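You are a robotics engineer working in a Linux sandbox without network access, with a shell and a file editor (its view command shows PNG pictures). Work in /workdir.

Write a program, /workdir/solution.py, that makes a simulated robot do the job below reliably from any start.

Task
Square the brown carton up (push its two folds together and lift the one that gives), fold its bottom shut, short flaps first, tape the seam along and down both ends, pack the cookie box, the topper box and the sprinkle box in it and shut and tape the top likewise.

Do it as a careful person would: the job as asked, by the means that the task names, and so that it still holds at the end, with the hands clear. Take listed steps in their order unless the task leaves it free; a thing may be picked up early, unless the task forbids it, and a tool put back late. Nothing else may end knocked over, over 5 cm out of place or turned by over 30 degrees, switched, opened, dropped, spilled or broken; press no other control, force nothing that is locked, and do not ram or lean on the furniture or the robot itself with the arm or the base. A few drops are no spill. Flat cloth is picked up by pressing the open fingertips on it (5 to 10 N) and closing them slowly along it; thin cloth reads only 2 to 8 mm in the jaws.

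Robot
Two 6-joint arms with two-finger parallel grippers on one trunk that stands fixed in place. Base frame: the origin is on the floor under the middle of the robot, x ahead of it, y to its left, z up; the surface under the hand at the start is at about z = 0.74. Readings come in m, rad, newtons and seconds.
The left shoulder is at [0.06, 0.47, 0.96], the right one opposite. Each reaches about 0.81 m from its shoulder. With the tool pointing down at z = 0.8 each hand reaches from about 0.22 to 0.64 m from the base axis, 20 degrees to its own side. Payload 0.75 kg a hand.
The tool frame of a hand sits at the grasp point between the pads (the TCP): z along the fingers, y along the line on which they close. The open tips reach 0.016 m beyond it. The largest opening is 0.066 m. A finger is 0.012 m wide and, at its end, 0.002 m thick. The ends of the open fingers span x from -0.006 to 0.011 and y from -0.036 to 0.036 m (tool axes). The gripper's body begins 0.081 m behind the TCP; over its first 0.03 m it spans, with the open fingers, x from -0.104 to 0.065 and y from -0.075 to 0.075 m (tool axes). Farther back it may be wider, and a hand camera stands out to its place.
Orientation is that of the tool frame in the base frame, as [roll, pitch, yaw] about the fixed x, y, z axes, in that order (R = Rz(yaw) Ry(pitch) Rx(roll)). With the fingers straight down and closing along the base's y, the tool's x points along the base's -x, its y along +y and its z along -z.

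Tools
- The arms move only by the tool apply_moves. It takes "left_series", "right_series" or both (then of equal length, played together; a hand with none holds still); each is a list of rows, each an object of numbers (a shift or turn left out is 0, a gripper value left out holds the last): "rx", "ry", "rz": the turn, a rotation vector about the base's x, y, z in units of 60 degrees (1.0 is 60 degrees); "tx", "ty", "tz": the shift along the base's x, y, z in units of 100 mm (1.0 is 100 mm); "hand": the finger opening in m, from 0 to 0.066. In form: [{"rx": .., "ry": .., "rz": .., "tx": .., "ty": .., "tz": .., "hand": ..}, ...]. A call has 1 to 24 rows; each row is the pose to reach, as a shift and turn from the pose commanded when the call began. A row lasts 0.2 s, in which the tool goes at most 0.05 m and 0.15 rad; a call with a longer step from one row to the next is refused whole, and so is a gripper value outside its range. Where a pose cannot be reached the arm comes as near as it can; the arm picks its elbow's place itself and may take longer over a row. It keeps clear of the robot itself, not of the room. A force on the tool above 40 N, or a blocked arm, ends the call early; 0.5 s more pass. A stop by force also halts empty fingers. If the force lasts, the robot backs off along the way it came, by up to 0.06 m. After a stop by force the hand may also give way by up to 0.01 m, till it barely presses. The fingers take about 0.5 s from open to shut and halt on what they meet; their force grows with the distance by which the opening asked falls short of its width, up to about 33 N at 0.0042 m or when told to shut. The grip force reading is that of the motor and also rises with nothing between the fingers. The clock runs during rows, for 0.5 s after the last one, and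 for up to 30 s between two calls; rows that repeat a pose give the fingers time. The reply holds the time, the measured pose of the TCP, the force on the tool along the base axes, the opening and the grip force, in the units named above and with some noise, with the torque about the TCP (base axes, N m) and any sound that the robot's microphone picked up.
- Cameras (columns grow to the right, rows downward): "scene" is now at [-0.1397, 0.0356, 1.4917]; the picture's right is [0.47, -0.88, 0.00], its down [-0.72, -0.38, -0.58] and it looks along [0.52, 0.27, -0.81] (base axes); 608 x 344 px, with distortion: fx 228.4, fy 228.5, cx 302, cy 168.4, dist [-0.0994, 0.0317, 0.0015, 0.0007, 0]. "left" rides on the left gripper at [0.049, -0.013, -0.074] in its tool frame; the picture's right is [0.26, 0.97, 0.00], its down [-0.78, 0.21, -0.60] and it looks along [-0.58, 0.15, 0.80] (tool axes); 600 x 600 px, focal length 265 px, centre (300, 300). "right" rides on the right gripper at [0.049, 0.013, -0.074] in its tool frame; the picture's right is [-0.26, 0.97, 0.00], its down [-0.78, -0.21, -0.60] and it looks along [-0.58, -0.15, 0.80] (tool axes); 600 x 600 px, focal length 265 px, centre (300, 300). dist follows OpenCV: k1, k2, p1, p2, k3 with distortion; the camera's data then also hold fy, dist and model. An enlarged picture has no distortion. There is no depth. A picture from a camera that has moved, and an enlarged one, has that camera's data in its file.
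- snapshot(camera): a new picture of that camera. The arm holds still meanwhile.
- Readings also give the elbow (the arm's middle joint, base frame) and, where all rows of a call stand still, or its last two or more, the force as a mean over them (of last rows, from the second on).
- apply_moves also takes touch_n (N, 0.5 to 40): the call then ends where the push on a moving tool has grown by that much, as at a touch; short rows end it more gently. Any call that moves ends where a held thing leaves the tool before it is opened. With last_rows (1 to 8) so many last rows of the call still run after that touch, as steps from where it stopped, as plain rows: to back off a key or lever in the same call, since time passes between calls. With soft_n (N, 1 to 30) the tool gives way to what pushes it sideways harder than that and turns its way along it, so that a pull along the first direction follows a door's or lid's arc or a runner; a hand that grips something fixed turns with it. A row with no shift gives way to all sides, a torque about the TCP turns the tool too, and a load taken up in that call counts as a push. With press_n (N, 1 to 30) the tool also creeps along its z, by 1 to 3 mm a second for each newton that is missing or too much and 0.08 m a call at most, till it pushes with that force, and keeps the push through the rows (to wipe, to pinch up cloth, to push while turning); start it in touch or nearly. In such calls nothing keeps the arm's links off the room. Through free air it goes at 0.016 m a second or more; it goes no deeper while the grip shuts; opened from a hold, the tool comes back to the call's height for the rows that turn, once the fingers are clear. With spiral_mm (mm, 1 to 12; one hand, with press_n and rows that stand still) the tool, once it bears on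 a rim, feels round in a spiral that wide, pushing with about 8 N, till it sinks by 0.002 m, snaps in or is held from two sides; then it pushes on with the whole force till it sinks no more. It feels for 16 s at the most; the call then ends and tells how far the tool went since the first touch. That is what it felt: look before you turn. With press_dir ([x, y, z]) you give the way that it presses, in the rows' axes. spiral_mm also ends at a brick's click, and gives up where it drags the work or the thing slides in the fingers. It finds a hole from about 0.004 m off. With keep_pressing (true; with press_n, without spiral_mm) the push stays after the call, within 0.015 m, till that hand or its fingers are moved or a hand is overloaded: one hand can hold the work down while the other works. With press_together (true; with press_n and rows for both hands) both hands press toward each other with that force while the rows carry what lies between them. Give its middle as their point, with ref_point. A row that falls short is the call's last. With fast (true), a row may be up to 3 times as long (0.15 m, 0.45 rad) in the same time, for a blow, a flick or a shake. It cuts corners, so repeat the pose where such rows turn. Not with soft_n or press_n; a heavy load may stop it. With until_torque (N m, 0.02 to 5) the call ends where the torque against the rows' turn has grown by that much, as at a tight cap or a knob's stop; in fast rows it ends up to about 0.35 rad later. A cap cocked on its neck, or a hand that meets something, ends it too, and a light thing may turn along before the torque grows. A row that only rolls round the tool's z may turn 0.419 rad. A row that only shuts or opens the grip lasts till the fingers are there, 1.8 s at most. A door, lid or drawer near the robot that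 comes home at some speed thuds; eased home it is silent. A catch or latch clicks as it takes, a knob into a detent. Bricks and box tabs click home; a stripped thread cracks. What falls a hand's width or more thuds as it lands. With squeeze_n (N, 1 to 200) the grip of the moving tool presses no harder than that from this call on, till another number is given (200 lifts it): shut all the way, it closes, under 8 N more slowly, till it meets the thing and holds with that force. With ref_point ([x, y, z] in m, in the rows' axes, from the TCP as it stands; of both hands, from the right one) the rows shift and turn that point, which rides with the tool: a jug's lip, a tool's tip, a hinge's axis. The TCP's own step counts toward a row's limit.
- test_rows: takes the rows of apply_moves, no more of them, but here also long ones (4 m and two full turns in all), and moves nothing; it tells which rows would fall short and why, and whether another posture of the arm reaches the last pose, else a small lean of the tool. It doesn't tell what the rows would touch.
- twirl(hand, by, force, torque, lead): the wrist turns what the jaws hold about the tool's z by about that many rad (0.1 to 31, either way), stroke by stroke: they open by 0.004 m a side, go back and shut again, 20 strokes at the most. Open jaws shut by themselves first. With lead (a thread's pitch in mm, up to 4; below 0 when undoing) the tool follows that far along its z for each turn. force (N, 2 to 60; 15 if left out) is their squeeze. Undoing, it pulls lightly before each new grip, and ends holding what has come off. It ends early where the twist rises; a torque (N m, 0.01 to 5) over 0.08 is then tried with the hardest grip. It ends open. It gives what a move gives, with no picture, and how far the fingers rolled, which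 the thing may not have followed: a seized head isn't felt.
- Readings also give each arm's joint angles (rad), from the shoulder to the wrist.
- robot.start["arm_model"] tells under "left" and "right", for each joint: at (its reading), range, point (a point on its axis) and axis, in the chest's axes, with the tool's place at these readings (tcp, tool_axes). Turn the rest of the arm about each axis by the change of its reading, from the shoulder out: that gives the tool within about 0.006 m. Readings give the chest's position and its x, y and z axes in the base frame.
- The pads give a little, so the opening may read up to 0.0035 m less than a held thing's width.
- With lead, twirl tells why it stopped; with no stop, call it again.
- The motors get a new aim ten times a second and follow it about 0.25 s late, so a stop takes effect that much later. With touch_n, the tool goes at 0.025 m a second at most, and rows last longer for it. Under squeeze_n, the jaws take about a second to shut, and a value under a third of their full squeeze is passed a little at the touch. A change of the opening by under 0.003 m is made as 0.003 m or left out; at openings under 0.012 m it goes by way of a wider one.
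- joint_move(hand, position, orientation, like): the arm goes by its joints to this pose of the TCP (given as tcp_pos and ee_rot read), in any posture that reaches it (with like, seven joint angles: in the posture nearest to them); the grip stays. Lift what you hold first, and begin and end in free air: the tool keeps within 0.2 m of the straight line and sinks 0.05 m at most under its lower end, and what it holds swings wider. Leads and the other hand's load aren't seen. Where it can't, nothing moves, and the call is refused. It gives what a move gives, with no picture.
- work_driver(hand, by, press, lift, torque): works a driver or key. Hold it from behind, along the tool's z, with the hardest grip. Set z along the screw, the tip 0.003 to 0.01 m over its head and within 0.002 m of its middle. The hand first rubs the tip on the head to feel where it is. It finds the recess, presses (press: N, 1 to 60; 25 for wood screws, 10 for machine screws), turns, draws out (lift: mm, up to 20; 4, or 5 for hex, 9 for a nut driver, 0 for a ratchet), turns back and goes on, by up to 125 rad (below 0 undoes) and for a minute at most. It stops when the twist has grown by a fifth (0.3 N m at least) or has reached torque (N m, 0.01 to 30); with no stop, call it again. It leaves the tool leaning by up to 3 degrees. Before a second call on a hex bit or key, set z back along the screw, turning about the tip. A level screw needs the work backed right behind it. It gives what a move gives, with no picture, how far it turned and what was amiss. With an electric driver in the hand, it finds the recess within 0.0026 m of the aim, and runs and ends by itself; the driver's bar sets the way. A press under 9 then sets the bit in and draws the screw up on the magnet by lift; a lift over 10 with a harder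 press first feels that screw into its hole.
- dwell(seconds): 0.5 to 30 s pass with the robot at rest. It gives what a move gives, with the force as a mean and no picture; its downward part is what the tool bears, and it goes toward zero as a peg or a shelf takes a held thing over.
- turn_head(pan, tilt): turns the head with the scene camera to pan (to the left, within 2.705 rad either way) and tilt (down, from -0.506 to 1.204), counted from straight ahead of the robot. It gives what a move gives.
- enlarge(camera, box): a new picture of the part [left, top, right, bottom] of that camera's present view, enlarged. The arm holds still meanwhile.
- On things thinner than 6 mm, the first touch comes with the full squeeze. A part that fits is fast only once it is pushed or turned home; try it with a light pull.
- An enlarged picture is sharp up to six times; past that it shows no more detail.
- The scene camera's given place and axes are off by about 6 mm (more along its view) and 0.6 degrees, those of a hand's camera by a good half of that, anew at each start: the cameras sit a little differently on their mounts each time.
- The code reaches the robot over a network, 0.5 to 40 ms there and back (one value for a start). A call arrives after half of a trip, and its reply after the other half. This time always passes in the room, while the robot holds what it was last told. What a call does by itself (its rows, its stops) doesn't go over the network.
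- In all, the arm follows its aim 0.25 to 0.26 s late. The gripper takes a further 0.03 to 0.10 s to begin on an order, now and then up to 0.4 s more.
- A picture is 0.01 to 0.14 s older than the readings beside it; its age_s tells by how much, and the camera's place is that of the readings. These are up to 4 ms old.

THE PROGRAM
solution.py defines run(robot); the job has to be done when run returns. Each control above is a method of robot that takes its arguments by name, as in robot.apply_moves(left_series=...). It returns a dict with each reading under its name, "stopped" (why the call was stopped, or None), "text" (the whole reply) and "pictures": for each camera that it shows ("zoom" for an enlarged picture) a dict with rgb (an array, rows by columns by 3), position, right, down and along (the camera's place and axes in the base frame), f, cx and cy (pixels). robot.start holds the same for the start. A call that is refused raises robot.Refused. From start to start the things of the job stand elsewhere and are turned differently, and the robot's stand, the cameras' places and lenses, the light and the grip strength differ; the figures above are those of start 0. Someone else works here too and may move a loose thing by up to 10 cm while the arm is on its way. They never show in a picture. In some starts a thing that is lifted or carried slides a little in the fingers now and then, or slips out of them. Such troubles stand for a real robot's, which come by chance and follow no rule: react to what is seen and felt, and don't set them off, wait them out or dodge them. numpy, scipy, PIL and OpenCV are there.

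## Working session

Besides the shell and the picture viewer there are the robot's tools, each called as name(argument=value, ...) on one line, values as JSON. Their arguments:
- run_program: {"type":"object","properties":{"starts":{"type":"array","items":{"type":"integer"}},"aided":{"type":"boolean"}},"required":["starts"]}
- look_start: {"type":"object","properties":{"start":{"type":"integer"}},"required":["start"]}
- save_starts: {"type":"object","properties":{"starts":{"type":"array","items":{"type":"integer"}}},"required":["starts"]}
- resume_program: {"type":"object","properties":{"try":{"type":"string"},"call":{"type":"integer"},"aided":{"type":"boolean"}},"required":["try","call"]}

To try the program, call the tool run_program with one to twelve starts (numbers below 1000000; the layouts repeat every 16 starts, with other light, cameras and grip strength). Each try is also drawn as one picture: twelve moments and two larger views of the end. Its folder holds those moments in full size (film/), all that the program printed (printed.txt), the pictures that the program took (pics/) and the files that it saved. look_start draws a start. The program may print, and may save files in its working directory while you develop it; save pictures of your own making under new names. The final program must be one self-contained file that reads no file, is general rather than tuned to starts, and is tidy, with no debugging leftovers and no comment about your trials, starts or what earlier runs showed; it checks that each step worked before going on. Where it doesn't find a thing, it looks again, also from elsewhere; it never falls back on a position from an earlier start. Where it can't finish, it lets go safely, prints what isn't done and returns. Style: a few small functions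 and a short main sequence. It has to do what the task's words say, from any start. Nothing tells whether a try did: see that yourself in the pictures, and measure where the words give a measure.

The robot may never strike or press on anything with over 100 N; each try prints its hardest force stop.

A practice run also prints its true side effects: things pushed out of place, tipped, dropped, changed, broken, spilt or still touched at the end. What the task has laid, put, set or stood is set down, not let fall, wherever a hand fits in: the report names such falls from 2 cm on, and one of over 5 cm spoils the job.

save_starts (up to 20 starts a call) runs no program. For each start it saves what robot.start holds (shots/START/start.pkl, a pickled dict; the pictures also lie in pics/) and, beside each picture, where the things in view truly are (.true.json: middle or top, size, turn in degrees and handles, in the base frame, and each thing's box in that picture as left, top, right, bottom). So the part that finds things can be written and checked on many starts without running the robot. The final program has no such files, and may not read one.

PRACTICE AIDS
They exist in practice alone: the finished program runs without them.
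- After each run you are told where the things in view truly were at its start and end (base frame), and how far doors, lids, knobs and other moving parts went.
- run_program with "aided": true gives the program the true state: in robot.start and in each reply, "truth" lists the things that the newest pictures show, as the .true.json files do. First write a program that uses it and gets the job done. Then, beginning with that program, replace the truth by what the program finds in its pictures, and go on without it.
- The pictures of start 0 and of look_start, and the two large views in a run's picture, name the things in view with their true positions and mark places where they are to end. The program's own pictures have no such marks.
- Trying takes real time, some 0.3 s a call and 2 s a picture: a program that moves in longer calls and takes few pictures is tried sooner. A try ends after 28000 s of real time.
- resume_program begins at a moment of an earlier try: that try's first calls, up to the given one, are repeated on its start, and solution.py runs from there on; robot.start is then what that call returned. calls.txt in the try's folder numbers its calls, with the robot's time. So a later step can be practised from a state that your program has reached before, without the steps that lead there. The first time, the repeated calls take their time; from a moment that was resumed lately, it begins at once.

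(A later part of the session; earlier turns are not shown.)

run_program(starts=[1001,61,1006,24,64,65,66,67,68,69,70,71], aided=true)

```text
start 1001: the program ran to its end; ended at 656 s after 372 calls; force stops 0; side effects: none; picture: runs/076_start1001/film.png
truly, at the start (base frame, m): brown carton middle [0.403, 0.156, 0.742], turned -79.0 degrees; cookie box middle [0.357, 0.359, 0.759], turned -105.0 degrees; brown carton inside top [0.362, 0.148, 0.818], turned -79.0 degrees; topper box middle [0.617, 0.263, 0.757], turned 78.0 degrees; sprinkle box middle [0.537, -0.159, 0.758], turned 6.0 degrees; brown carton back bottom flap middle [0.347, -0.008, 0.751], turned to 0.0 degrees (shut 90.0, open 0.0); brown carton left wall middle [0.397, 0.19, 0.748], turned to 2.0 degrees (shut 90.0, open 0.0); brown carton left top flap middle [0.478, 0.206, 0.748], turned to 0.0 degrees (shut 90.0, open 0.0); brown carton back wall middle [0.432, 0.009, 0.751], turned to 178.0 degrees (shut 90.0, open 0.0); brown carton left bottom flap middle [0.316, 0.174, 0.748], turned to 0.0 degrees (shut 90.0, open 0.0); brown carton front top flap middle [0.488, 0.172, 0.742], turned to 0.0 degrees (shut 90.0, open 0.0); brown carton front bottom flap middle [0.319, 0.139, 0.742], turned to 0.0 degrees (shut 90.0, open 0.0); brown carton back top flap middle [0.517, 0.025, 0.751], turned to 0.0 degrees (shut 90.0, open 0.0); red tape gun middle [0.456, -0.324, 0.769], turned 4.0 degrees
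truly, at the end (base frame, m): brown carton middle [0.447, -0.088, 0.79], turned 136.0 degrees; cookie box middle [0.467, 0.001, 0.766], turned -134.0 degrees; topper box middle [0.518, -0.047, 0.763], turned 45.0 degrees; small dropper bottle middle [0.358, -0.529, 0.773], turned -115.0 degrees; red tape gun middle [0.459, -0.331, 0.769], turned 4.0 degrees; small dropper bottle middle [0.398, -0.571, 0.773], turned -90.0 degrees; small dropper bottle middle [0.358, -0.613, 0.773], turned -65.0 degrees; small dropper bottle middle [0.398, -0.655, 0.773], turned -115.0 degrees; small dropper bottle middle [0.358, -0.697, 0.773], turned -90.0 degrees; colour holder middle [0.468, -0.655, 0.753], turned -90.0 degrees; brown carton front top flap middle [0.474, -0.061, 0.838], turned to 89.9 degrees (shut 90.0, open 0.0); small dropper bottle middle [0.398, -0.739, 0.773], turned -65.0 degrees
truly, parts that move: brown carton back bottom flap turns from 90 (shut) to 0 (open) degrees: 0 at the start, 0 to 90.5 on the way, 90 at the end; brown carton left wall turns from 90 (shut) to 0 (open) degrees: 2 at the start, 2 to 135 on the way, 91.7 at the end; brown carton left top flap turns from 90 (shut) to 0 (open) degrees: 0 at the start, 0 to 150 on the way, 90.1 at the end; brown carton back wall turns from 90 (shut) to 0 (open) degrees: 178 at the start, 45 to 178 on the way, 88.3 at the end; brown carton left bottom flap turns from 90 (shut) to 0 (open) degrees: 0 at the start, -1.2 to 155.6 on the way, 89.7 at the end; brown carton front top flap turns from 90 (shut) to 0 (open) degrees: 0 at the start, -92.5 to 90.3 on the way, 89.9 at the end; brown carton front bottom flap turns from 90 (shut) to 0 (open) degrees: 0 at the start, -1.1 to 90.4 on the way, 90 at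 the end; brown carton back top flap turns from 90 (shut) to 0 (open) degrees: 0 at the start, -80.4 to 90.3 on the way, 89.5 at the end
stop before end call 372 rt 2403

start 61: the program ran to its end; ended at 709 s after 375 calls; force stops 0; side effects: none; picture: runs/076_start61/film.png
truly, at the start (base frame, m): brown carton middle [0.324, 0.243, 0.742], turned -80.0 degrees; cookie box middle [0.449, 0.414, 0.759], turned 170.0 degrees; brown carton inside top [0.282, 0.236, 0.818], turned -80.0 degrees; topper box middle [0.596, 0.278, 0.757], turned 12.0 degrees; sprinkle box middle [0.572, -0.066, 0.758], turned -8.0 degrees; brown carton back bottom flap middle [0.265, 0.08, 0.751], turned to 0.0 degrees (shut 90.0, open 0.0); brown carton back wall middle [0.35, 0.096, 0.751], turned to 178.0 degrees (shut 90.0, open 0.0); brown carton back top flap middle [0.435, 0.111, 0.751], turned to 0.0 degrees (shut 90.0, open 0.0); brown carton front bottom flap middle [0.239, 0.228, 0.742], turned to 0.0 degrees (shut 90.0, open 0.0); red tape gun middle [0.412, -0.208, 0.769], turned 0.0 degrees; brown carton left bottom flap middle [0.236, 0.263, 0.748], turned to 0.0 degrees (shut 90.0, open 0.0); brown carton left wall middle [0.317, 0.278, 0.748], turned to 2.0 degrees (shut 90.0, open 0.0); brown carton front top flap middle [0.409, 0.258, 0.742], turned to 0.0 degrees (shut 90.0, open 0.0); brown carton left top flap middle [0.399, 0.292, 0.748], turned to 0.0 degrees (shut 90.0, open 0.0)
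truly, at the end (base frame, m): brown carton middle [0.452, -0.071, 0.79], turned 139.0 degrees; cookie box middle [0.468, 0.023, 0.766], turned 48.0 degrees; brown carton inside top [0.502, -0.013, 0.748], turned 139.0 degrees; topper box middle [0.526, -0.021, 0.763], turned -131.0 degrees; small dropper bottle middle [0.308, -0.429, 0.773], turned -115.0 degrees; small dropper bottle middle [0.348, -0.471, 0.773], turned -90.0 degrees; small dropper bottle middle [0.308, -0.513, 0.773], turned -65.0 degrees; small dropper bottle middle [0.348, -0.555, 0.773], turned -115.0 degrees; small dropper bottle middle [0.308, -0.597, 0.773], turned -90.0 degrees; colour holder middle [0.418, -0.555, 0.753], turned -90.0 degrees; red tape gun middle [0.42, -0.22, 0.769], turned -2.0 degrees; small dropper bottle middle [0.348, -0.639, 0.773], turned -65.0 degrees; small dropper bottle middle [0.308, -0.681, 0.773], turned -115.0 degrees; striped tea towel middle [0.607, -0.546, 0.767], its own corners [[0.62, -0.404, 0.766], [0.542, -0.546, 0.745], [0.688, -0.648, 0.747], [0.677, -0.562, 0.745]], 20% lying open; brown carton right wall middle [0.418, 0.06, 0.79], turned to 90.4 degrees (shut 90.0, open 0.0); towel tray middle [0.593, -0.555, 0.752], turned -90.0 degrees
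truly, parts that move: brown carton back bottom flap turns from 90 (shut) to 0 (open) degrees: 0 at the start, -0.3 to 90.5 on the way, 90 at the end; brown carton back wall turns from 90 (shut) to 0 (open) degrees: 178 at the start, 45 to 178 on the way, 89.6 at the end; brown carton back top flap turns from 90 (shut) to 0 (open) degrees: 0 at the start, -80.5 to 90.3 on the way, 90.3 at the end; brown carton front bottom flap turns from 90 (shut) to 0 (open) degrees: 0 at the start, -1.1 to 90.6 on the way, 90 at the end; brown carton left bottom flap turns from 90 (shut) to 0 (open) degrees: 0 at the start, -2 to 155.5 on the way, 89.7 at the end; brown carton left wall turns from 90 (shut) to 0 (open) degrees: 2 at the start, 2 to 135 on the way, 90.4 at the end; brown carton front top flap turns from 90 (shut) to 0 (open) degrees: 0 at the start, -93.1 to 90.4 on the way, 90.2 at the end; brown carton left top flap turns from 90 (shut) to 0 (open) degrees: 0 at the start, 0 to 151.7 on the way, 91.2 at the end
stop before end call 375 rt 2341

start 1006: the program ran to its end; ended at 716 s after 391 calls; force stops 0; side effects: none; picture: runs/076_start1006/film.png
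truly, at the start (base frame, m): brown carton middle [0.388, 0.118, 0.742], turned -49.0 degrees; cookie box middle [0.324, 0.354, 0.759], turned 106.0 degrees; brown carton inside top [0.356, 0.091, 0.818], turned -49.0 degrees; topper box middle [0.671, 0.388, 0.757], turned -119.0 degrees; sprinkle box middle [0.681, -0.229, 0.758], turned 101.0 degrees; brown carton back bottom flap middle [0.42, -0.052, 0.751], turned to 0.0 degrees (shut 90.0, open 0.0); brown carton front bottom flap middle [0.322, 0.062, 0.742], turned to 0.0 degrees (shut 90.0, open 0.0); brown carton left bottom flap middle [0.302, 0.091, 0.748], turned to 0.0 degrees (shut 90.0, open 0.0); brown carton back wall middle [0.485, 0.005, 0.751], turned to 178.0 degrees (shut 90.0, open 0.0); brown carton left top flap middle [0.427, 0.198, 0.748], turned to 0.0 degrees (shut 90.0, open 0.0); brown carton left wall middle [0.365, 0.145, 0.748], turned to 2.0 degrees (shut 90.0, open 0.0); brown carton front top flap middle [0.453, 0.174, 0.742], turned to 0.0 degrees (shut 90.0, open 0.0); red tape gun middle [0.396, -0.309, 0.769], turned 25.0 degrees; brown carton back top flap middle [0.551, 0.061, 0.751], turned to 0.0 degrees (shut 90.0, open 0.0); carton leaflet middle [0.743, 0.068, 0.873], turned -86.0 degrees
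truly, at the end (base frame, m): brown carton middle [0.432, -0.103, 0.79], turned 133.0 degrees; cookie box middle [0.457, -0.012, 0.766], turned 42.0 degrees; topper box middle [0.509, -0.062, 0.763], turned 42.0 degrees; sprinkle box middle [0.465, -0.012, 0.803], turned 44.0 degrees; small dropper bottle middle [0.308, -0.529, 0.773], turned -115.0 degrees; red tape gun middle [0.401, -0.317, 0.769], turned 22.0 degrees; small dropper bottle middle [0.348, -0.571, 0.773], turned -90.0 degrees; small dropper bottle middle [0.308, -0.613, 0.773], turned -65.0 degrees; small dropper bottle middle [0.348, -0.655, 0.773], turned -115.0 degrees; small dropper bottle middle [0.308, -0.697, 0.773], turned -90.0 degrees; colour holder middle [0.418, -0.655, 0.753], turned -90.0 degrees; brown carton front top flap middle [0.46, -0.077, 0.839], turned to 88.9 degrees (shut 90.0, open 0.0); small dropper bottle middle [0.348, -0.739, 0.773], turned -65.0 degrees; brown carton left top flap middle [0.54, -0.104, 0.834], turned to 90.5 degrees (shut 90.0, open 0.0)
truly, parts that move: brown carton back bottom flap turns from 90 (shut) to 0 (open) degrees: 0 at the start, 0 to 90.5 on the way, 90 at the end; brown carton front bottom flap turns from 90 (shut) to 0 (open) degrees: 0 at the start, -1.5 to 90.5 on the way, 90 at the end; brown carton left bottom flap turns from 90 (shut) to 0 (open) degrees: 0 at the start, -1.7 to 154.9 on the way, 89.7 at the end; brown carton back wall turns from 90 (shut) to 0 (open) degrees: 178 at the start, 45 to 178 on the way, 89.1 at the end; brown carton left top flap turns from 90 (shut) to 0 (open) degrees: 0 at the start, 0 to 150.7 on the way, 90.5 at the end; brown carton left wall turns from 90 (shut) to 0 (open) degrees: 2 at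 the start, 2 to 135 on the way, 90.9 at the end; brown carton front top flap turns from 90 (shut) to 0 (open) degrees: 0 at the start, -92 to 90.4 on the way, 88.9 at the end; brown carton back top flap turns from 90 (shut) to 0 (open) degrees: 0 at the start, -80.7 to 90.3 on the way, 89.1 at the end
stop before end call 391 rt 2519

start 24: the program ran to its end; ended at 656 s after 384 calls; force stops 0; side effects: none; picture: runs/076_start24/film.png
truly, at the start (base frame, m): cookie box middle [0.437, 0.342, 0.759], turned 0.0 degrees; brown carton inside top [0.381, 0.14, 0.818], turned -90.0 degrees; topper box middle [0.613, 0.227, 0.757], turned -118.0 degrees; sprinkle box middle [0.621, -0.114, 0.758], turned -77.0 degrees; brown carton back bottom flap middle [0.337, -0.01, 0.751], turned to 0.0 degrees (shut 90.0, open 0.0); brown carton back wall middle [0.423, -0.01, 0.751], turned to 178.0 degrees (shut 90.0, open 0.0); brown carton back top flap middle [0.509, -0.01, 0.751], turned to 0.0 degrees (shut 90.0, open 0.0); brown carton front bottom flap middle [0.337, 0.14, 0.742], turned to 0.0 degrees (shut 90.0, open 0.0); brown carton left bottom flap middle [0.34, 0.175, 0.748], turned to 0.0 degrees (shut 90.0, open 0.0); brown carton left wall middle [0.423, 0.175, 0.748], turned to 2.0 degrees (shut 90.0, open 0.0); brown carton left top flap middle [0.505, 0.175, 0.748], turned to 0.0 degrees (shut 90.0, open 0.0); red tape gun middle [0.452, -0.321, 0.769], turned 10.0 degrees
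truly, at the end (base frame, m): brown carton middle [0.454, -0.094, 0.79], turned 134.0 degrees; cookie box middle [0.476, -0.003, 0.766], turned -136.0 degrees; topper box middle [0.526, -0.057, 0.763], turned 43.0 degrees; small dropper bottle middle [0.358, -0.529, 0.773], turned -115.0 degrees; red tape gun middle [0.456, -0.325, 0.769], turned 11.0 degrees; small dropper bottle middle [0.398, -0.571, 0.773], turned -90.0 degrees; small dropper bottle middle [0.358, -0.613, 0.773], turned -65.0 degrees; small dropper bottle middle [0.398, -0.655, 0.773], turned -115.0 degrees; small dropper bottle middle [0.358, -0.697, 0.773], turned -90.0 degrees; colour holder middle [0.468, -0.655, 0.753], turned -90.0 degrees; brown carton front top flap middle [0.481, -0.067, 0.838], turned to 90.0 degrees (shut 90.0, open 0.0); small dropper bottle middle [0.398, -0.739, 0.773], turned -65.0 degrees; brown carton left top flap middle [0.562, -0.094, 0.834], turned to 90.7 degrees (shut 90.0, open 0.0)
truly, parts that move: brown carton back bottom flap turns from 90 (shut) to 0 (open) degrees: 0 at the start, 0 to 90.5 on the way, 90 at the end; brown carton back wall turns from 90 (shut) to 0 (open) degrees: 178 at the start, 45 to 178 on the way, 88.8 at the end; brown carton back top flap turns from 90 (shut) to 0 (open) degrees: 0 at the start, -81.2 to 90.3 on the way, 90 at the end; brown carton front bottom flap turns from 90 (shut) to 0 (open) degrees: 0 at the start, -1 to 90.5 on the way, 90 at the end; brown carton left bottom flap turns from 90 (shut) to 0 (open) degrees: 0 at the start, -1.3 to 155.1 on the way, 89.7 at the end; brown carton left wall turns from 90 (shut) to 0 (open) degrees: 2 at the start, 2 to 135 on the way, 91.2 at the end; brown carton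 left top flap turns from 90 (shut) to 0 (open) degrees: 0 at the start, 0 to 150.9 on the way, 90.7 at the end; brown carton front top flap turns from 90 (shut) to 0 (open) degrees: 0 at the start, -91.5 to 90.3 on the way, 90 at the end
stop before end call 384 rt 2104

start 64: the program ran to its end; ended at 812 s after 414 calls; force stops 4, the hardest at 40 N; side effects: none; picture: runs/076_start64/film.png
truly, at the start (base frame, m): brown carton middle [0.351, 0.137, 0.742], turned -71.0 degrees; cookie box middle [0.591, 0.167, 0.759], turned 154.0 degrees; brown carton inside top [0.312, 0.124, 0.818], turned -71.0 degrees; topper box middle [0.59, 0.387, 0.757], turned -179.0 degrees; sprinkle box middle [0.588, -0.134, 0.758], turned 13.0 degrees; brown carton back bottom flap middle [0.319, -0.033, 0.751], turned to 0.0 degrees (shut 90.0, open 0.0); brown carton back wall middle [0.4, -0.005, 0.751], turned to 178.0 degrees (shut 90.0, open 0.0); brown carton front bottom flap middle [0.27, 0.109, 0.742], turned to 0.0 degrees (shut 90.0, open 0.0); brown carton left bottom flap middle [0.262, 0.144, 0.748], turned to 0.0 degrees (shut 90.0, open 0.0); brown carton back top flap middle [0.482, 0.024, 0.751], turned to 0.0 degrees (shut 90.0, open 0.0); brown carton left wall middle [0.34, 0.17, 0.748], turned to 2.0 degrees (shut 90.0, open 0.0); brown carton front top flap middle [0.433, 0.165, 0.742], turned to 0.0 degrees (shut 90.0, open 0.0); brown carton left top flap middle [0.418, 0.197, 0.748], turned to 0.0 degrees (shut 90.0, open 0.0); red tape gun middle [0.468, -0.303, 0.769], turned 20.0 degrees
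truly, at the end (base frame, m): brown carton middle [0.448, -0.096, 0.79], turned 133.0 degrees; cookie box middle [0.471, -0.006, 0.766], turned 41.0 degrees; topper box middle [0.516, -0.062, 0.763], turned 41.0 degrees; sprinkle box middle [0.478, -0.019, 0.803], turned 44.0 degrees; small dropper bottle middle [0.308, -0.529, 0.773], turned -115.0 degrees; small dropper bottle middle [0.348, -0.571, 0.773], turned -90.0 degrees; small dropper bottle middle [0.308, -0.613, 0.773], turned -65.0 degrees; small dropper bottle middle [0.348, -0.655, 0.773], turned -115.0 degrees; colour holder middle [0.418, -0.655, 0.753], turned -90.0 degrees; small dropper bottle middle [0.308, -0.697, 0.773], turned -90.0 degrees; brown carton front top flap middle [0.47, -0.076, 0.862], turned to 51.3 degrees (shut 90.0, open 0.0); small dropper bottle middle [0.348, -0.739, 0.773], turned -65.0 degrees; brown carton left top flap middle [0.557, -0.099, 0.834], turned to 90.2 degrees (shut 90.0, open 0.0)
truly, parts that move: brown carton back bottom flap turns from 90 (shut) to 0 (open) degrees: 0 at the start, 0 to 90.4 on the way, 90 at the end; brown carton back wall turns from 90 (shut) to 0 (open) degrees: 178 at the start, 45 to 178 on the way, 88.5 at the end; brown carton front bottom flap turns from 90 (shut) to 0 (open) degrees: 0 at the start, -0.1 to 90.5 on the way, 90 at the end; brown carton left bottom flap turns from 90 (shut) to 0 (open) degrees: 0 at the start, -1.4 to 155.3 on the way, 89.7 at the end; brown carton back top flap turns from 90 (shut) to 0 (open) degrees: 0 at the start, -80.8 to 90.3 on the way, 52.4 at the end; brown carton left wall turns from 90 (shut) to 0 (open) degrees: 2 at the start, 2 to 135 on the way, 91.5 at the end; brown carton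 front top flap turns from 90 (shut) to 0 (open) degrees: 0 at the start, -93.2 to 90.4 on the way, 51.3 at the end; brown carton left top flap turns from 90 (shut) to 0 (open) degrees: 0 at the start, 0 to 150.1 on the way, 90.2 at the end
Trouble: stopped in row 2 (right hand): the force on the tool passed its limit at 40 N (the readings are from 
Trouble: a hand does not reach its place
Trouble: stopped in row 2 (right hand): the force on the tool passed its limit at 40 N (the readings are from 
Trouble: a hand does not reach its place
Trouble: stopped in row 2 (right hand): the force on the tool passed its limit at 40 N (the readings are from 
FAILED tape2 Trouble('gave up') ['g:25'] rt 2588

start 65: the program ran to its end; ended at 703 s after 292 calls; force stops 4, the hardest at 49 N; side effects: none; picture: runs/076_start65/film.png
truly, at the start (base frame, m): brown carton middle [0.411, 0.215, 0.742], turned -117.0 degrees; cookie box middle [0.343, 0.423, 0.759], turned 58.0 degrees; brown carton inside top [0.373, 0.234, 0.818], turned -117.0 degrees; topper box middle [0.607, 0.373, 0.757], turned -74.0 degrees; sprinkle box middle [0.494, -0.097, 0.758], turned 51.0 degrees; brown carton back wall middle [0.343, 0.082, 0.751], turned to 178.0 degrees (shut 90.0, open 0.0); brown carton back bottom flap middle [0.266, 0.121, 0.751], turned to 0.0 degrees (shut 90.0, open 0.0); brown carton back top flap middle [0.42, 0.042, 0.751], turned to 0.0 degrees (shut 90.0, open 0.0); brown carton left bottom flap middle [0.353, 0.284, 0.748], turned to 0.0 degrees (shut 90.0, open 0.0); brown carton front bottom flap middle [0.334, 0.254, 0.742], turned to 0.0 degrees (shut 90.0, open 0.0); brown carton front top flap middle [0.488, 0.176, 0.742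], turned to 0.0 degrees (shut 90.0, open 0.0); brown carton left wall middle [0.427, 0.246, 0.748], turned to 2.0 degrees (shut 90.0, open 0.0); brown carton left top flap middle [0.5, 0.209, 0.748], turned to 0.0 degrees (shut 90.0, open 0.0); red tape gun middle [0.466, -0.264, 0.769], turned 9.0 degrees
truly, at the end (base frame, m): brown carton middle [0.357, -0.057, 0.864], turned -26.0 degrees; cookie box middle [0.32, 0.429, 0.759], turned 58.0 degrees; brown carton inside top [0.39, 0.012, 0.906], turned -26.0 degrees; topper box middle [0.607, 0.373, 0.757], turned -74.0 degrees; sprinkle box middle [0.409, -0.324, 0.76], turned -39.0 degrees; small dropper bottle middle [0.308, -0.479, 0.773], turned -115.0 degrees; small dropper bottle middle [0.348, -0.521, 0.773], turned -90.0 degrees; small dropper bottle middle [0.308, -0.563, 0.773], turned -65.0 degrees; small dropper bottle middle [0.348, -0.605, 0.773], turned -115.0 degrees; small dropper bottle middle [0.308, -0.647, 0.773], turned -90.0 degrees; colour holder middle [0.418, -0.605, 0.753], turned -90.0 degrees; red tape gun middle [0.495, -0.252, 0.78], turned 18.0 degrees; brown carton back bottom flap middle [0.412, 0.053, 0.935], turned to 53.4 degrees (shut 90.0, open 0.0); brown carton left wall middle [0.291, 0.061, 0.864], turned to 89.3 degrees (shut 90.0, open 0.0); brown carton left bottom flap middle [0.325, 0.044, 0.906], turned to 93.7 degrees (shut 90.0, open 0.0); brown carton back wall middle [0.426, 0.08, 0.864], turned to 90.7 degrees (shut 90.0, open 0.0)
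truly, parts that move: brown carton back wall turns from 90 (shut) to 0 (open) degrees: 178 at the start, 45 to 178 on the way, 90.7 at the end; brown carton back bottom flap turns from 90 (shut) to 0 (open) degrees: 0 at the start, 0 to 90.5 on the way, 53.4 at the end; brown carton back top flap turns from 90 (shut) to 0 (open) degrees: 0 at the start, -3 to 3.1 on the way, -1.3 at the end; brown carton left bottom flap turns from 90 (shut) to 0 (open) degrees: 0 at the start, -1.1 to 155.8 on the way, 93.7 at the end; brown carton front bottom flap turns from 90 (shut) to 0 (open) degrees: 0 at the start, -0.8 to 90.5 on the way, 53.4 at the end; brown carton front top flap turns from 90 (shut) to 0 (open) degrees: 0 at the start, -2.3 to 4.2 on the way, -0.1 at the end; brown carton left wall turns from 90 (shut) to 0 (open) degrees: 2 at the start, 2 to 135 on the way, 89.3 at the end; brown carton left top flap turns from 90 (shut) to 0 (open) degrees: 0 at the start, 0 to 0 on the way, 0 at the end
Trouble: the gun is nowhere to be seen
Trouble: the gun is nowhere to be seen
Trouble: stopped in row 7 (right hand): the force on the tool passed its limit at 47 N (the readings are from 
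Trouble: stopped in row 4 (right hand): the force on the tool passed its limit at 49 N (the readings are from 
Trouble: stopped in row 4 (right hand): the force on the tool passed its limit at 45 N (the readings are from 
FAILED tape Trouble('gave up') ['g:25'] rt 2554

start 66: the program ran to its end; ended at 820 s after 422 calls; force stops 0; side effects: none; picture: runs/076_start66/film.png
truly, at the start (base frame, m): brown carton middle [0.452, 0.147, 0.742], turned -96.0 degrees; cookie box middle [0.42, 0.376, 0.759], turned -104.0 degrees; brown carton inside top [0.41, 0.152, 0.818], turned -96.0 degrees; topper box middle [0.707, 0.406, 0.757], turned 91.0 degrees; sprinkle box middle [0.695, -0.283, 0.758], turned 101.0 degrees; brown carton left bottom flap middle [0.374, 0.191, 0.748], turned to 0.0 degrees (shut 90.0, open 0.0); brown carton back bottom flap middle [0.35, 0.007, 0.751], turned to 0.0 degrees (shut 90.0, open 0.0); brown carton left wall middle [0.456, 0.182, 0.748], turned to 2.0 degrees (shut 90.0, open 0.0); brown carton front bottom flap middle [0.366, 0.156, 0.742], turned to 0.0 degrees (shut 90.0, open 0.0); brown carton back wall middle [0.436, -0.002, 0.751], turned to 178.0 degrees (shut 90.0, open 0.0); brown carton left top flap middle [0.538, 0.173, 0.748], turned to 0.0 degrees (shut 90.0, open 0.0); brown carton back top flap middle [0.521, -0.011, 0.751], turned to 0.0 degrees (shut 90.0, open 0.0); brown carton front top flap middle [0.538, 0.138, 0.742], turned to 0.0 degrees (shut 90.0, open 0.0); red tape gun middle [0.448, -0.285, 0.769], turned 10.0 degrees
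truly, at the end (base frame, m): brown carton middle [0.45, -0.105, 0.79], turned 131.0 degrees; cookie box middle [0.476, -0.012, 0.766], turned -138.0 degrees; topper box middle [0.522, -0.065, 0.762], turned 40.0 degrees; sprinkle box middle [0.482, -0.025, 0.803], turned 42.0 degrees; small dropper bottle middle [0.358, -0.529, 0.773], turned -115.0 degrees; small dropper bottle middle [0.398, -0.571, 0.773], turned -90.0 degrees; small dropper bottle middle [0.358, -0.613, 0.773], turned -65.0 degrees; red tape gun middle [0.456, -0.283, 0.769], turned 10.0 degrees; small dropper bottle middle [0.398, -0.655, 0.773], turned -115.0 degrees; small dropper bottle middle [0.358, -0.697, 0.773], turned -90.0 degrees; brown carton front top flap middle [0.478, -0.079, 0.838], turned to 90.2 degrees (shut 90.0, open 0.0); colour holder middle [0.468, -0.658, 0.753], turned -90.0 degrees; brown carton left top flap middle [0.558, -0.11, 0.834], turned to 90.4 degrees (shut 90.0, open 0.0); small dropper bottle middle [0.398, -0.739, 0.773], turned -65.0 degrees
truly, parts that move: brown carton left bottom flap turns from 90 (shut) to 0 (open) degrees: 0 at the start, -0.7 to 155.2 on the way, 89.7 at the end; brown carton back bottom flap turns from 90 (shut) to 0 (open) degrees: 0 at the start, 0 to 90.5 on the way, 90 at the end; brown carton left wall turns from 90 (shut) to 0 (open) degrees: 2 at the start, 2 to 135 on the way, 91.4 at the end; brown carton front bottom flap turns from 90 (shut) to 0 (open) degrees: 0 at the start, -1.6 to 90.5 on the way, 90 at the end; brown carton back wall turns from 90 (shut) to 0 (open) degrees: 178 at the start, 45 to 178 on the way, 88.6 at the end; brown carton left top flap turns from 90 (shut) to 0 (open) degrees: 0 at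 the start, 0 to 150.4 on the way, 90.4 at the end; brown carton back top flap turns from 90 (shut) to 0 (open) degrees: 0 at the start, -81.4 to 90.3 on the way, 90.3 at the end; brown carton front top flap turns from 90 (shut) to 0 (open) degrees: 0 at the start, -91.9 to 90.3 on the way, 90.2 at the end
Trouble: (test) dropped
Trouble: (test) dropped
stop before end call 422 rt 2604

start 67: the program ran to its end; ended at 1016 s after 482 calls; force stops 0; side effects: none; picture: runs/076_start67/film.png
truly, at the start (base frame, m): brown carton middle [0.387, 0.044, 0.742], turned -95.0 degrees; cookie box middle [0.31, 0.327, 0.759], turned -99.0 degrees; brown carton inside top [0.345, 0.048, 0.818], turned -95.0 degrees; topper box middle [0.507, 0.229, 0.757], turned 64.0 degrees; sprinkle box middle [0.57, -0.108, 0.758], turned 128.0 degrees; brown carton back bottom flap middle [0.288, -0.098, 0.751], turned to 0.0 degrees (shut 90.0, open 0.0); brown carton back wall middle [0.374, -0.105, 0.751], turned to 178.0 degrees (shut 90.0, open 0.0); brown carton front bottom flap middle [0.301, 0.052, 0.742], turned to 0.0 degrees (shut 90.0, open 0.0); brown carton left bottom flap middle [0.308, 0.086, 0.748], turned to 0.0 degrees (shut 90.0, open 0.0); brown carton left wall middle [0.39, 0.079, 0.748], turned to 2.0 degrees (shut 90.0, open 0.0); brown carton back top flap middle [0.46, -0.113, 0.751], turned to 0.0 degrees (shut 90.0, open 0.0); brown carton front top flap middle [0.473, 0.036, 0.742], turned to 0.0 degrees (shut 90.0, open 0.0); brown carton left top flap middle [0.473, 0.072, 0.748], turned to 0.0 degrees (shut 90.0, open 0.0); red tape gun middle [0.42, -0.284, 0.769], turned -1.0 degrees; carton leaflet middle [0.74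, 0.124, 0.873], turned -91.0 degrees
truly, at the end (base frame, m): brown carton middle [0.454, -0.111, 0.79], turned 133.0 degrees; cookie box middle [0.482, -0.018, 0.766], turned -138.0 degrees; topper box middle [0.531, -0.07, 0.763], turned -138.0 degrees; small dropper bottle middle [0.308, -0.529, 0.773], turned -115.0 degrees; small dropper bottle middle [0.348, -0.571, 0.773], turned -90.0 degrees; red tape gun middle [0.424, -0.298, 0.769], turned -3.0 degrees; small dropper bottle middle [0.308, -0.613, 0.773], turned -65.0 degrees; small dropper bottle middle [0.348, -0.655, 0.773], turned -115.0 degrees; small dropper bottle middle [0.308, -0.697, 0.773], turned -90.0 degrees; colour holder middle [0.418, -0.655, 0.753], turned -90.0 degrees; brown carton front top flap middle [0.482, -0.085, 0.838], turned to 90.2 degrees (shut 90.0, open 0.0); small dropper bottle middle [0.348, -0.739, 0.773], turned -65.0 degrees; brown carton left top flap middle [0.561, -0.114, 0.833], turned to 91.2 degrees (shut 90.0, open 0.0)
truly, parts that move: brown carton back bottom flap turns from 90 (shut) to 0 (open) degrees: 0 at the start, -0.3 to 90.6 on the way, 90 at the end; brown carton back wall turns from 90 (shut) to 0 (open) degrees: 178 at the start, 45 to 178 on the way, 89.5 at the end; brown carton front bottom flap turns from 90 (shut) to 0 (open) degrees: 0 at the start, -0.7 to 90.6 on the way, 90 at the end; brown carton left bottom flap turns from 90 (shut) to 0 (open) degrees: 0 at the start, -0.5 to 155.1 on the way, 89.7 at the end; brown carton left wall turns from 90 (shut) to 0 (open) degrees: 2 at the start, 2 to 135 on the way, 90.5 at the end; brown carton back top flap turns from 90 (shut) to 0 (open) degrees: 0 at the start, -81.3 to 90.3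 on the way, 90.3 at the end; brown carton front top flap turns from 90 (shut) to 0 (open) degrees: 0 at the start, -93.8 to 90.4 on the way, 90.2 at the end; brown carton left top flap turns from 90 (shut) to 0 (open) degrees: 0 at the start, 0 to 151.8 on the way, 91.2 at the end
Trouble: (test) dropped
Trouble: the gun does not come to lie in its place
Trouble: (test) dropped
Trouble: stopped in row 11 (right hand): the held thing left the tool; the commanded pose is now the measured 
stop before end call 482 rt 3314

start 68: the program ran to its end; ended at 1080 s after 518 calls; force stops 0; side effects: none; picture: runs/076_start68/film.png
truly, at the start (base frame, m): brown carton middle [0.365, 0.117, 0.742], turned -62.0 degrees; cookie box middle [0.338, 0.438, 0.759], turned -24.0 degrees; brown carton inside top [0.328, 0.097, 0.818], turned -62.0 degrees; topper box middle [0.596, 0.213, 0.757], turned -17.0 degrees; sprinkle box middle [0.576, -0.162, 0.758], turned 57.0 degrees; brown carton back bottom flap middle [0.36, -0.056, 0.751], turned to 0.0 degrees (shut 90.0, open 0.0); brown carton front bottom flap middle [0.289, 0.076, 0.742], turned to 0.0 degrees (shut 90.0, open 0.0); brown carton left bottom flap middle [0.276, 0.109, 0.748], turned to 0.0 degrees (shut 90.0, open 0.0); brown carton back wall middle [0.436, -0.015, 0.751], turned to 178.0 degrees (shut 90.0, open 0.0); brown carton left top flap middle [0.421, 0.187, 0.748], turned to 0.0 degrees (shut 90.0, open 0.0); brown carton left wall middle [0.348, 0.148, 0.748], turned to 2.0 degrees (shut 90.0, open 0.0); brown carton front top flap middle [0.441, 0.158, 0.742], turned to 0.0 degrees (shut 90.0, open 0.0); brown carton back top flap middle [0.512, 0.026, 0.751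], turned to 0.0 degrees (shut 90.0, open 0.0); red tape gun middle [0.43, -0.326, 0.769], turned 14.0 degrees
truly, at the end (base frame, m): brown carton middle [0.361, -0.06, 0.864], turned -26.0 degrees; cookie box middle [0.339, 0.476, 0.759], turned -17.0 degrees; brown carton inside top [0.395, 0.009, 0.906], turned -26.0 degrees; topper box middle [0.517, 0.315, 0.757], turned -1.0 degrees; sprinkle box middle [0.441, -0.249, 0.758], turned 23.0 degrees; small dropper bottle middle [0.308, -0.529, 0.773], turned -115.0 degrees; red tape gun middle [0.445, -0.331, 0.78], turned 12.0 degrees; small dropper bottle middle [0.348, -0.571, 0.773], turned -90.0 degrees; small dropper bottle middle [0.308, -0.613, 0.773], turned -65.0 degrees; small dropper bottle middle [0.348, -0.655, 0.773], turned -115.0 degrees; brown carton left bottom flap middle [0.329, 0.042, 0.905], turned to 94.2 degrees (shut 90.0, open 0.0); brown carton left wall middle [0.294, 0.059, 0.864], turned to 90.4 degrees (shut 90.0, open 0.0); brown carton back wall middle [0.428, 0.078, 0.864], turned to 89.6 degrees (shut 90.0, open 0.0); colour holder middle [0.418, -0.655, 0.753], turned -90.0 degrees; brown carton back bottom flap middle [0.411, 0.044, 0.912], turned to 90.5 degrees (shut 90.0, open 0.0); small dropper bottle middle [0.308, -0.697, 0.773], turned -90.0 degrees
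truly, parts that move: brown carton back bottom flap turns from 90 (shut) to 0 (open) degrees: 0 at the start, 0 to 90.6 on the way, 90.5 at the end; brown carton front bottom flap turns from 90 (shut) to 0 (open) degrees: 0 at the start, -1.3 to 90.5 on the way, 90.4 at the end; brown carton left bottom flap turns from 90 (shut) to 0 (open) degrees: 0 at the start, -2.2 to 155 on the way, 94.2 at the end; brown carton back wall turns from 90 (shut) to 0 (open) degrees: 178 at the start, 45 to 178 on the way, 89.6 at the end; brown carton left top flap turns from 90 (shut) to 0 (open) degrees: 0 at the start, 0 to 2.3 on the way, 0.9 at the end; brown carton left wall turns from 90 (shut) to 0 (open) degrees: 2 at the start, 2 to 135 on the way, 90.4 at the end; brown carton front top flap turns from 90 (shut) to 0 (open) degrees: 0 at the start, -2 to 2.5 on the way, -0.5 at the end; brown carton back top flap turns from 90 (shut) to 0 (open) degrees: 0 at the start, -0.7 to 2.9 on the way, 1.4 at the end
Trouble: the gun does not come to lie in its place
Trouble: the gun does not come to lie in its place
Trouble: the gun does not come to lie in its place
Trouble: the gun does not come to lie in its place
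Trouble: the gun does not come to lie in its place
FAILED gun Trouble('gave up') ['g:25'] rt 2781

start 69: the program ran to its end; ended at 869 s after 359 calls; force stops 1, the hardest at 40 N; side effects: none; picture: runs/076_start69/film.png
truly, at the start (base frame, m): brown carton middle [0.426, 0.137, 0.742], turned -83.0 degrees; cookie box middle [0.296, 0.398, 0.759], turned -134.0 degrees; brown carton inside top [0.384, 0.132, 0.818], turned -83.0 degrees; topper box middle [0.541, 0.36, 0.757], turned -118.0 degrees; sprinkle box middle [0.625, -0.099, 0.758], turned 102.0 degrees; brown carton left bottom flap middle [0.34, 0.162, 0.748], turned to 0.0 degrees (shut 90.0, open 0.0); brown carton left wall middle [0.422, 0.172, 0.748], turned to 2.0 degrees (shut 90.0, open 0.0); brown carton back bottom flap middle [0.359, -0.023, 0.751], turned to 0.0 degrees (shut 90.0, open 0.0); brown carton front bottom flap middle [0.34, 0.126, 0.742], turned to 0.0 degrees (shut 90.0, open 0.0); brown carton left top flap middle [0.504, 0.182, 0.748], turned to 0.0 degrees (shut 90.0, open 0.0); brown carton back wall middle [0.444, -0.012, 0.751], turned to 178.0 degrees (shut 90.0, open 0.0); brown carton front top flap middle [0.512, 0.147, 0.742], turned to 0.0 degrees (shut 90.0, open 0.0); brown carton back top flap middle [0.53, -0.002, 0.751], turned to 0.0 degrees (shut 90.0, open 0.0)
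truly, at the end (base frame, m): brown carton middle [0.421, -0.11, 0.79], turned -11.0 degrees; cookie box middle [0.311, 0.445, 0.759], turned -124.0 degrees; topper box middle [0.541, 0.36, 0.757], turned -118.0 degrees; brown carton back top flap middle [0.392, -0.26, 0.878], turned to -1.1 degrees (shut 90.0, open 0.0); brown carton left top flap middle [0.298, -0.163, 0.873], turned to 1.5 degrees (shut 90.0, open 0.0); small dropper bottle middle [0.308, -0.529, 0.773], turned -115.0 degrees; brown carton back wall middle [0.392, -0.261, 0.792], turned to 90.1 degrees (shut 90.0, open 0.0); red tape gun middle [0.477, -0.361, 0.767], turned 160.0 degrees; small dropper bottle middle [0.348, -0.571, 0.773], turned -90.0 degrees; brown carton right top flap middle [0.517, -0.206, 0.873], turned to -1.2 degrees (shut 90.0, open 0.0); small dropper bottle middle [0.308, -0.613, 0.773], turned -65.0 degrees; brown carton left wall middle [0.297, -0.164, 0.791], turned to 89.9 degrees (shut 90.0, open 0.0); brown carton front top flap middle [0.422, -0.109, 0.876], turned to 0.1 degrees (shut 90.0, open 0.0); brown carton back bottom flap middle [0.399, -0.224, 0.743], turned to 89.3 degrees (shut 90.0, open 0.0); small dropper bottle middle [0.348, -0.655, 0.773], turned -115.0 degrees; brown carton left bottom flap middle [0.334, -0.171, 0.747], turned to 90.3 degrees (shut 90.0, open 0.0)
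truly, parts that move: brown carton left bottom flap turns from 90 (shut) to 0 (open) degrees: 0 at the start, -1.3 to 154.8 on the way, 90.3 at the end; brown carton left wall turns from 90 (shut) to 0 (open) degrees: 2 at the start, 2 to 135 on the way, 89.9 at the end; brown carton back bottom flap turns from 90 (shut) to 0 (open) degrees: 0 at the start, 0 to 90.5 on the way, 89.3 at the end; brown carton front bottom flap turns from 90 (shut) to 0 (open) degrees: 0 at the start, -1.6 to 90.6 on the way, 89.8 at the end; brown carton left top flap turns from 90 (shut) to 0 (open) degrees: 0 at the start, 0 to 1.6 on the way, 1.5 at the end; brown carton back wall turns from 90 (shut) to 0 (open) degrees: 178 at the start, 45 to 178 on the way, 90.1 at the end; brown carton front top flap turns from 90 (shut) to 0 (open) degrees: 0 at the start, -2 to 2.6 on the way, 0.1 at the end; brown carton back top flap turns from 90 (shut) to 0 (open) degrees: 0 at the start, -1.4 to 3.1 on the way, -1.1 at the end
Trouble: the gun is nowhere to be seen
Trouble: the gun is nowhere to be seen
Trouble: the gun is nowhere to be seen
Trouble: the gun is nowhere to be seen
Trouble: the gun is nowhere to be seen
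FAILED tape Trouble('gave up') ['g:25'] rt 2895

start 70: the program ran to its end; ended at 752 s after 288 calls; force stops 0; side effects: none; picture: runs/076_start70/film.png
truly, at the start (base frame, m): cookie box middle [0.72, 0.322, 0.759], turned -143.0 degrees; brown carton inside top [0.422, 0.075, 0.818], turned -98.0 degrees; topper box middle [0.686, 0.15, 0.757], turned 50.0 degrees; sprinkle box middle [0.633, -0.189, 0.758], turned 139.0 degrees; brown carton back bottom flap middle [0.358, -0.067, 0.751], turned to 0.0 degrees (shut 90.0, open 0.0); brown carton back wall middle [0.443, -0.079, 0.751], turned to 178.0 degrees (shut 90.0, open 0.0); brown carton front bottom flap middle [0.378, 0.081, 0.742], turned to 0.0 degrees (shut 90.0, open 0.0); brown carton left bottom flap middle [0.387, 0.115, 0.748], turned to 0.0 degrees (shut 90.0, open 0.0); brown carton left wall middle [0.468, 0.104, 0.748], turned to 2.0 degrees (shut 90.0, open 0.0); brown carton back top flap middle [0.529, -0.091, 0.751], turned to 0.0 degrees (shut 90.0, open 0.0); brown carton left top flap middle [0.55, 0.093, 0.748], turned to 0.0 degrees (shut 90.0, open 0.0); brown carton front top flap middle [0.549, 0.058, 0.742], turned to 0.0 degrees (shut 90.0, open 0.0)
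truly, at the end (base frame, m): brown carton middle [0.368, -0.05, 0.864], turned -28.0 degrees; cookie box middle [0.624, 0.383, 0.759], turned -141.0 degrees; brown carton inside top [0.404, 0.018, 0.906], turned -28.0 degrees; topper box middle [0.526, 0.327, 0.757], turned 61.0 degrees; sprinkle box middle [0.592, -0.182, 0.758], turned 155.0 degrees; small dropper bottle middle [0.408, -0.529, 0.773], turned -115.0 degrees; small dropper bottle middle [0.448, -0.571, 0.773], turned -90.0 degrees; small dropper bottle middle [0.408, -0.613, 0.773], turned -65.0 degrees; brown carton left wall middle [0.304, 0.071, 0.864], turned to 91.3 degrees (shut 90.0, open 0.0); brown carton left bottom flap middle [0.338, 0.054, 0.906], turned to 93.4 degrees (shut 90.0, open 0.0); brown carton back bottom flap middle [0.423, 0.06, 0.935], turned to 53.3 degrees (shut 90.0, open 0.0); brown carton back wall middle [0.437, 0.087, 0.864], turned to 88.7 degrees (shut 90.0, open 0.0); small dropper bottle middle [0.448, -0.655, 0.773], turned -115.0 degrees; brown carton front bottom flap middle [0.383, -0.023, 0.935], turned to 52.8 degrees (shut 90.0, open 0.0); small dropper bottle middle [0.408, -0.697, 0.773], turned -90.0 degrees; brown carton left top flap middle [0.304, 0.071, 0.782], turned to 0.5 degrees (shut 90.0, open 0.0)
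truly, parts that move: brown carton back bottom flap turns from 90 (shut) to 0 (open) degrees: 0 at the start, 0 to 90.5 on the way, 53.3 at the end; brown carton back wall turns from 90 (shut) to 0 (open) degrees: 178 at the start, 45 to 178 on the way, 88.7 at the end; brown carton front bottom flap turns from 90 (shut) to 0 (open) degrees: 0 at the start, -1.2 to 90.5 on the way, 52.8 at the end; brown carton left bottom flap turns from 90 (shut) to 0 (open) degrees: 0 at the start, -0.6 to 155.2 on the way, 93.4 at the end; brown carton left wall turns from 90 (shut) to 0 (open) degrees: 2 at the start, 2 to 135 on the way, 91.3 at the end; brown carton back top flap turns from 90 (shut) to 0 (open) degrees: 0 at the start, -0.6 to 4.4 on the way, 2 at the end; brown carton left top flap turns from 90 (shut) to 0 (open) degrees: 0 at the start, 0 to 3.2 on the way, 0.5 at the end; brown carton front top flap turns from 90 (shut) to 0 (open) degrees: 0 at the start, -2.5 to 0.7 on the way, -0.1 at the end
Trouble: the gun is nowhere to be seen
Trouble: the gun is nowhere to be seen
Trouble: the gun is nowhere to be seen
Trouble: the gun is nowhere to be seen
Trouble: the gun is nowhere to be seen
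FAILED tape Trouble('gave up') ['g:25'] rt 2641

start 71: the program ran to its end; ended at 785 s after 338 calls; force stops 0; side effects: none; picture: runs/076_start71/film.png
truly, at the start (base frame, m): brown carton middle [0.419, 0.026, 0.742], turned -107.0 degrees; cookie box middle [0.391, 0.32, 0.759], turned -148.0 degrees; brown carton inside top [0.379, 0.038, 0.818], turned -107.0 degrees; topper box middle [0.512, 0.263, 0.757], turned 104.0 degrees; sprinkle box middle [0.634, -0.058, 0.758], turned -57.0 degrees; brown carton back wall middle [0.375, -0.118, 0.751], turned to 178.0 degrees (shut 90.0, open 0.0); brown carton back bottom flap middle [0.293, -0.092, 0.751], turned to 0.0 degrees (shut 90.0, open 0.0); brown carton back top flap middle [0.458, -0.143, 0.751], turned to 0.0 degrees (shut 90.0, open 0.0); brown carton front bottom flap middle [0.337, 0.051, 0.742], turned to 0.0 degrees (shut 90.0, open 0.0); brown carton left bottom flap middle [0.351, 0.083, 0.748], turned to 0.0 degrees (shut 90.0, open 0.0); brown carton left wall middle [0.43, 0.059, 0.748], turned to 2.0 degrees (shut 90.0, open 0.0); brown carton front top flap middle [0.502, 0.0, 0.742], turned to 0.0 degrees (shut 90.0, open 0.0); brown carton left top flap middle [0.508, 0.035, 0.748], turned to 0.0 degrees (shut 90.0, open 0.0); red tape gun middle [0.545, -0.271, 0.769], turned 27.0 degrees
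truly, at the end (base frame, m): brown carton middle [0.366, -0.051, 0.864], turned -27.0 degrees; cookie box middle [0.333, 0.447, 0.759], turned -128.0 degrees; brown carton inside top [0.401, 0.017, 0.906], turned -27.0 degrees; topper box middle [0.518, 0.34, 0.757], turned 107.0 degrees; sprinkle box middle [0.484, -0.278, 0.758], turned -131.0 degrees; small dropper bottle middle [0.358, -0.529, 0.773], turned -115.0 degrees; small dropper bottle middle [0.398, -0.571, 0.773], turned -90.0 degrees; small dropper bottle middle [0.358, -0.613, 0.773], turned -65.0 degrees; brown carton back bottom flap middle [0.418, 0.06, 0.935], turned to 53.3 degrees (shut 90.0, open 0.0); brown carton left bottom flap middle [0.334, 0.052, 0.906], turned to 93.4 degrees (shut 90.0, open 0.0); brown carton left wall middle [0.299, 0.069, 0.864], turned to 91.3 degrees (shut 90.0, open 0.0); red tape gun middle [0.546, -0.295, 0.796], turned 31.0 degrees; small dropper bottle middle [0.398, -0.655, 0.773], turned -115.0 degrees; brown carton back wall middle [0.432, 0.087, 0.864], turned to 88.7 degrees (shut 90.0, open 0.0); brown carton front bottom flap middle [0.38, -0.024, 0.935], turned to 53.4 degrees (shut 90.0, open 0.0); small dropper bottle middle [0.358, -0.697, 0.773], turned -90.0 degrees
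truly, parts that move: brown carton back wall turns from 90 (shut) to 0 (open) degrees: 178 at the start, 45 to 178 on the way, 88.7 at the end; brown carton back bottom flap turns from 90 (shut) to 0 (open) degrees: 0 at the start, 0 to 90.5 on the way, 53.3 at the end; brown carton back top flap turns from 90 (shut) to 0 (open) degrees: 0 at the start, -1.3 to 12.7 on the way, 2.7 at the end; brown carton front bottom flap turns from 90 (shut) to 0 (open) degrees: 0 at the start, -1.1 to 90.6 on the way, 53.4 at the end; brown carton left bottom flap turns from 90 (shut) to 0 (open) degrees: 0 at the start, -0.5 to 155.5 on the way, 93.4 at the end; brown carton left wall turns from 90 (shut) to 0 (open) degrees: 2 at the start, 2 to 135 on the way, 91.3 at the end; brown carton front top flap turns from 90 (shut) to 0 (open) degrees: 0 at the start, -5.3 to 2.9 on the way, -0.3 at the end; brown carton left top flap turns from 90 (shut) to 0 (open) degrees: 0 at the start, 0 to 1.6 on the way, 0.7 at the end
Trouble: the gun does not come to lie in its place
Trouble: the gun does not come to lie in its place
Trouble: the gun does not come to lie in its place
Trouble: the gun does not come to lie in its place
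Trouble: the gun does not come to lie in its place
FAILED tape Trouble('gave up') ['g:25'] rt 2564
```

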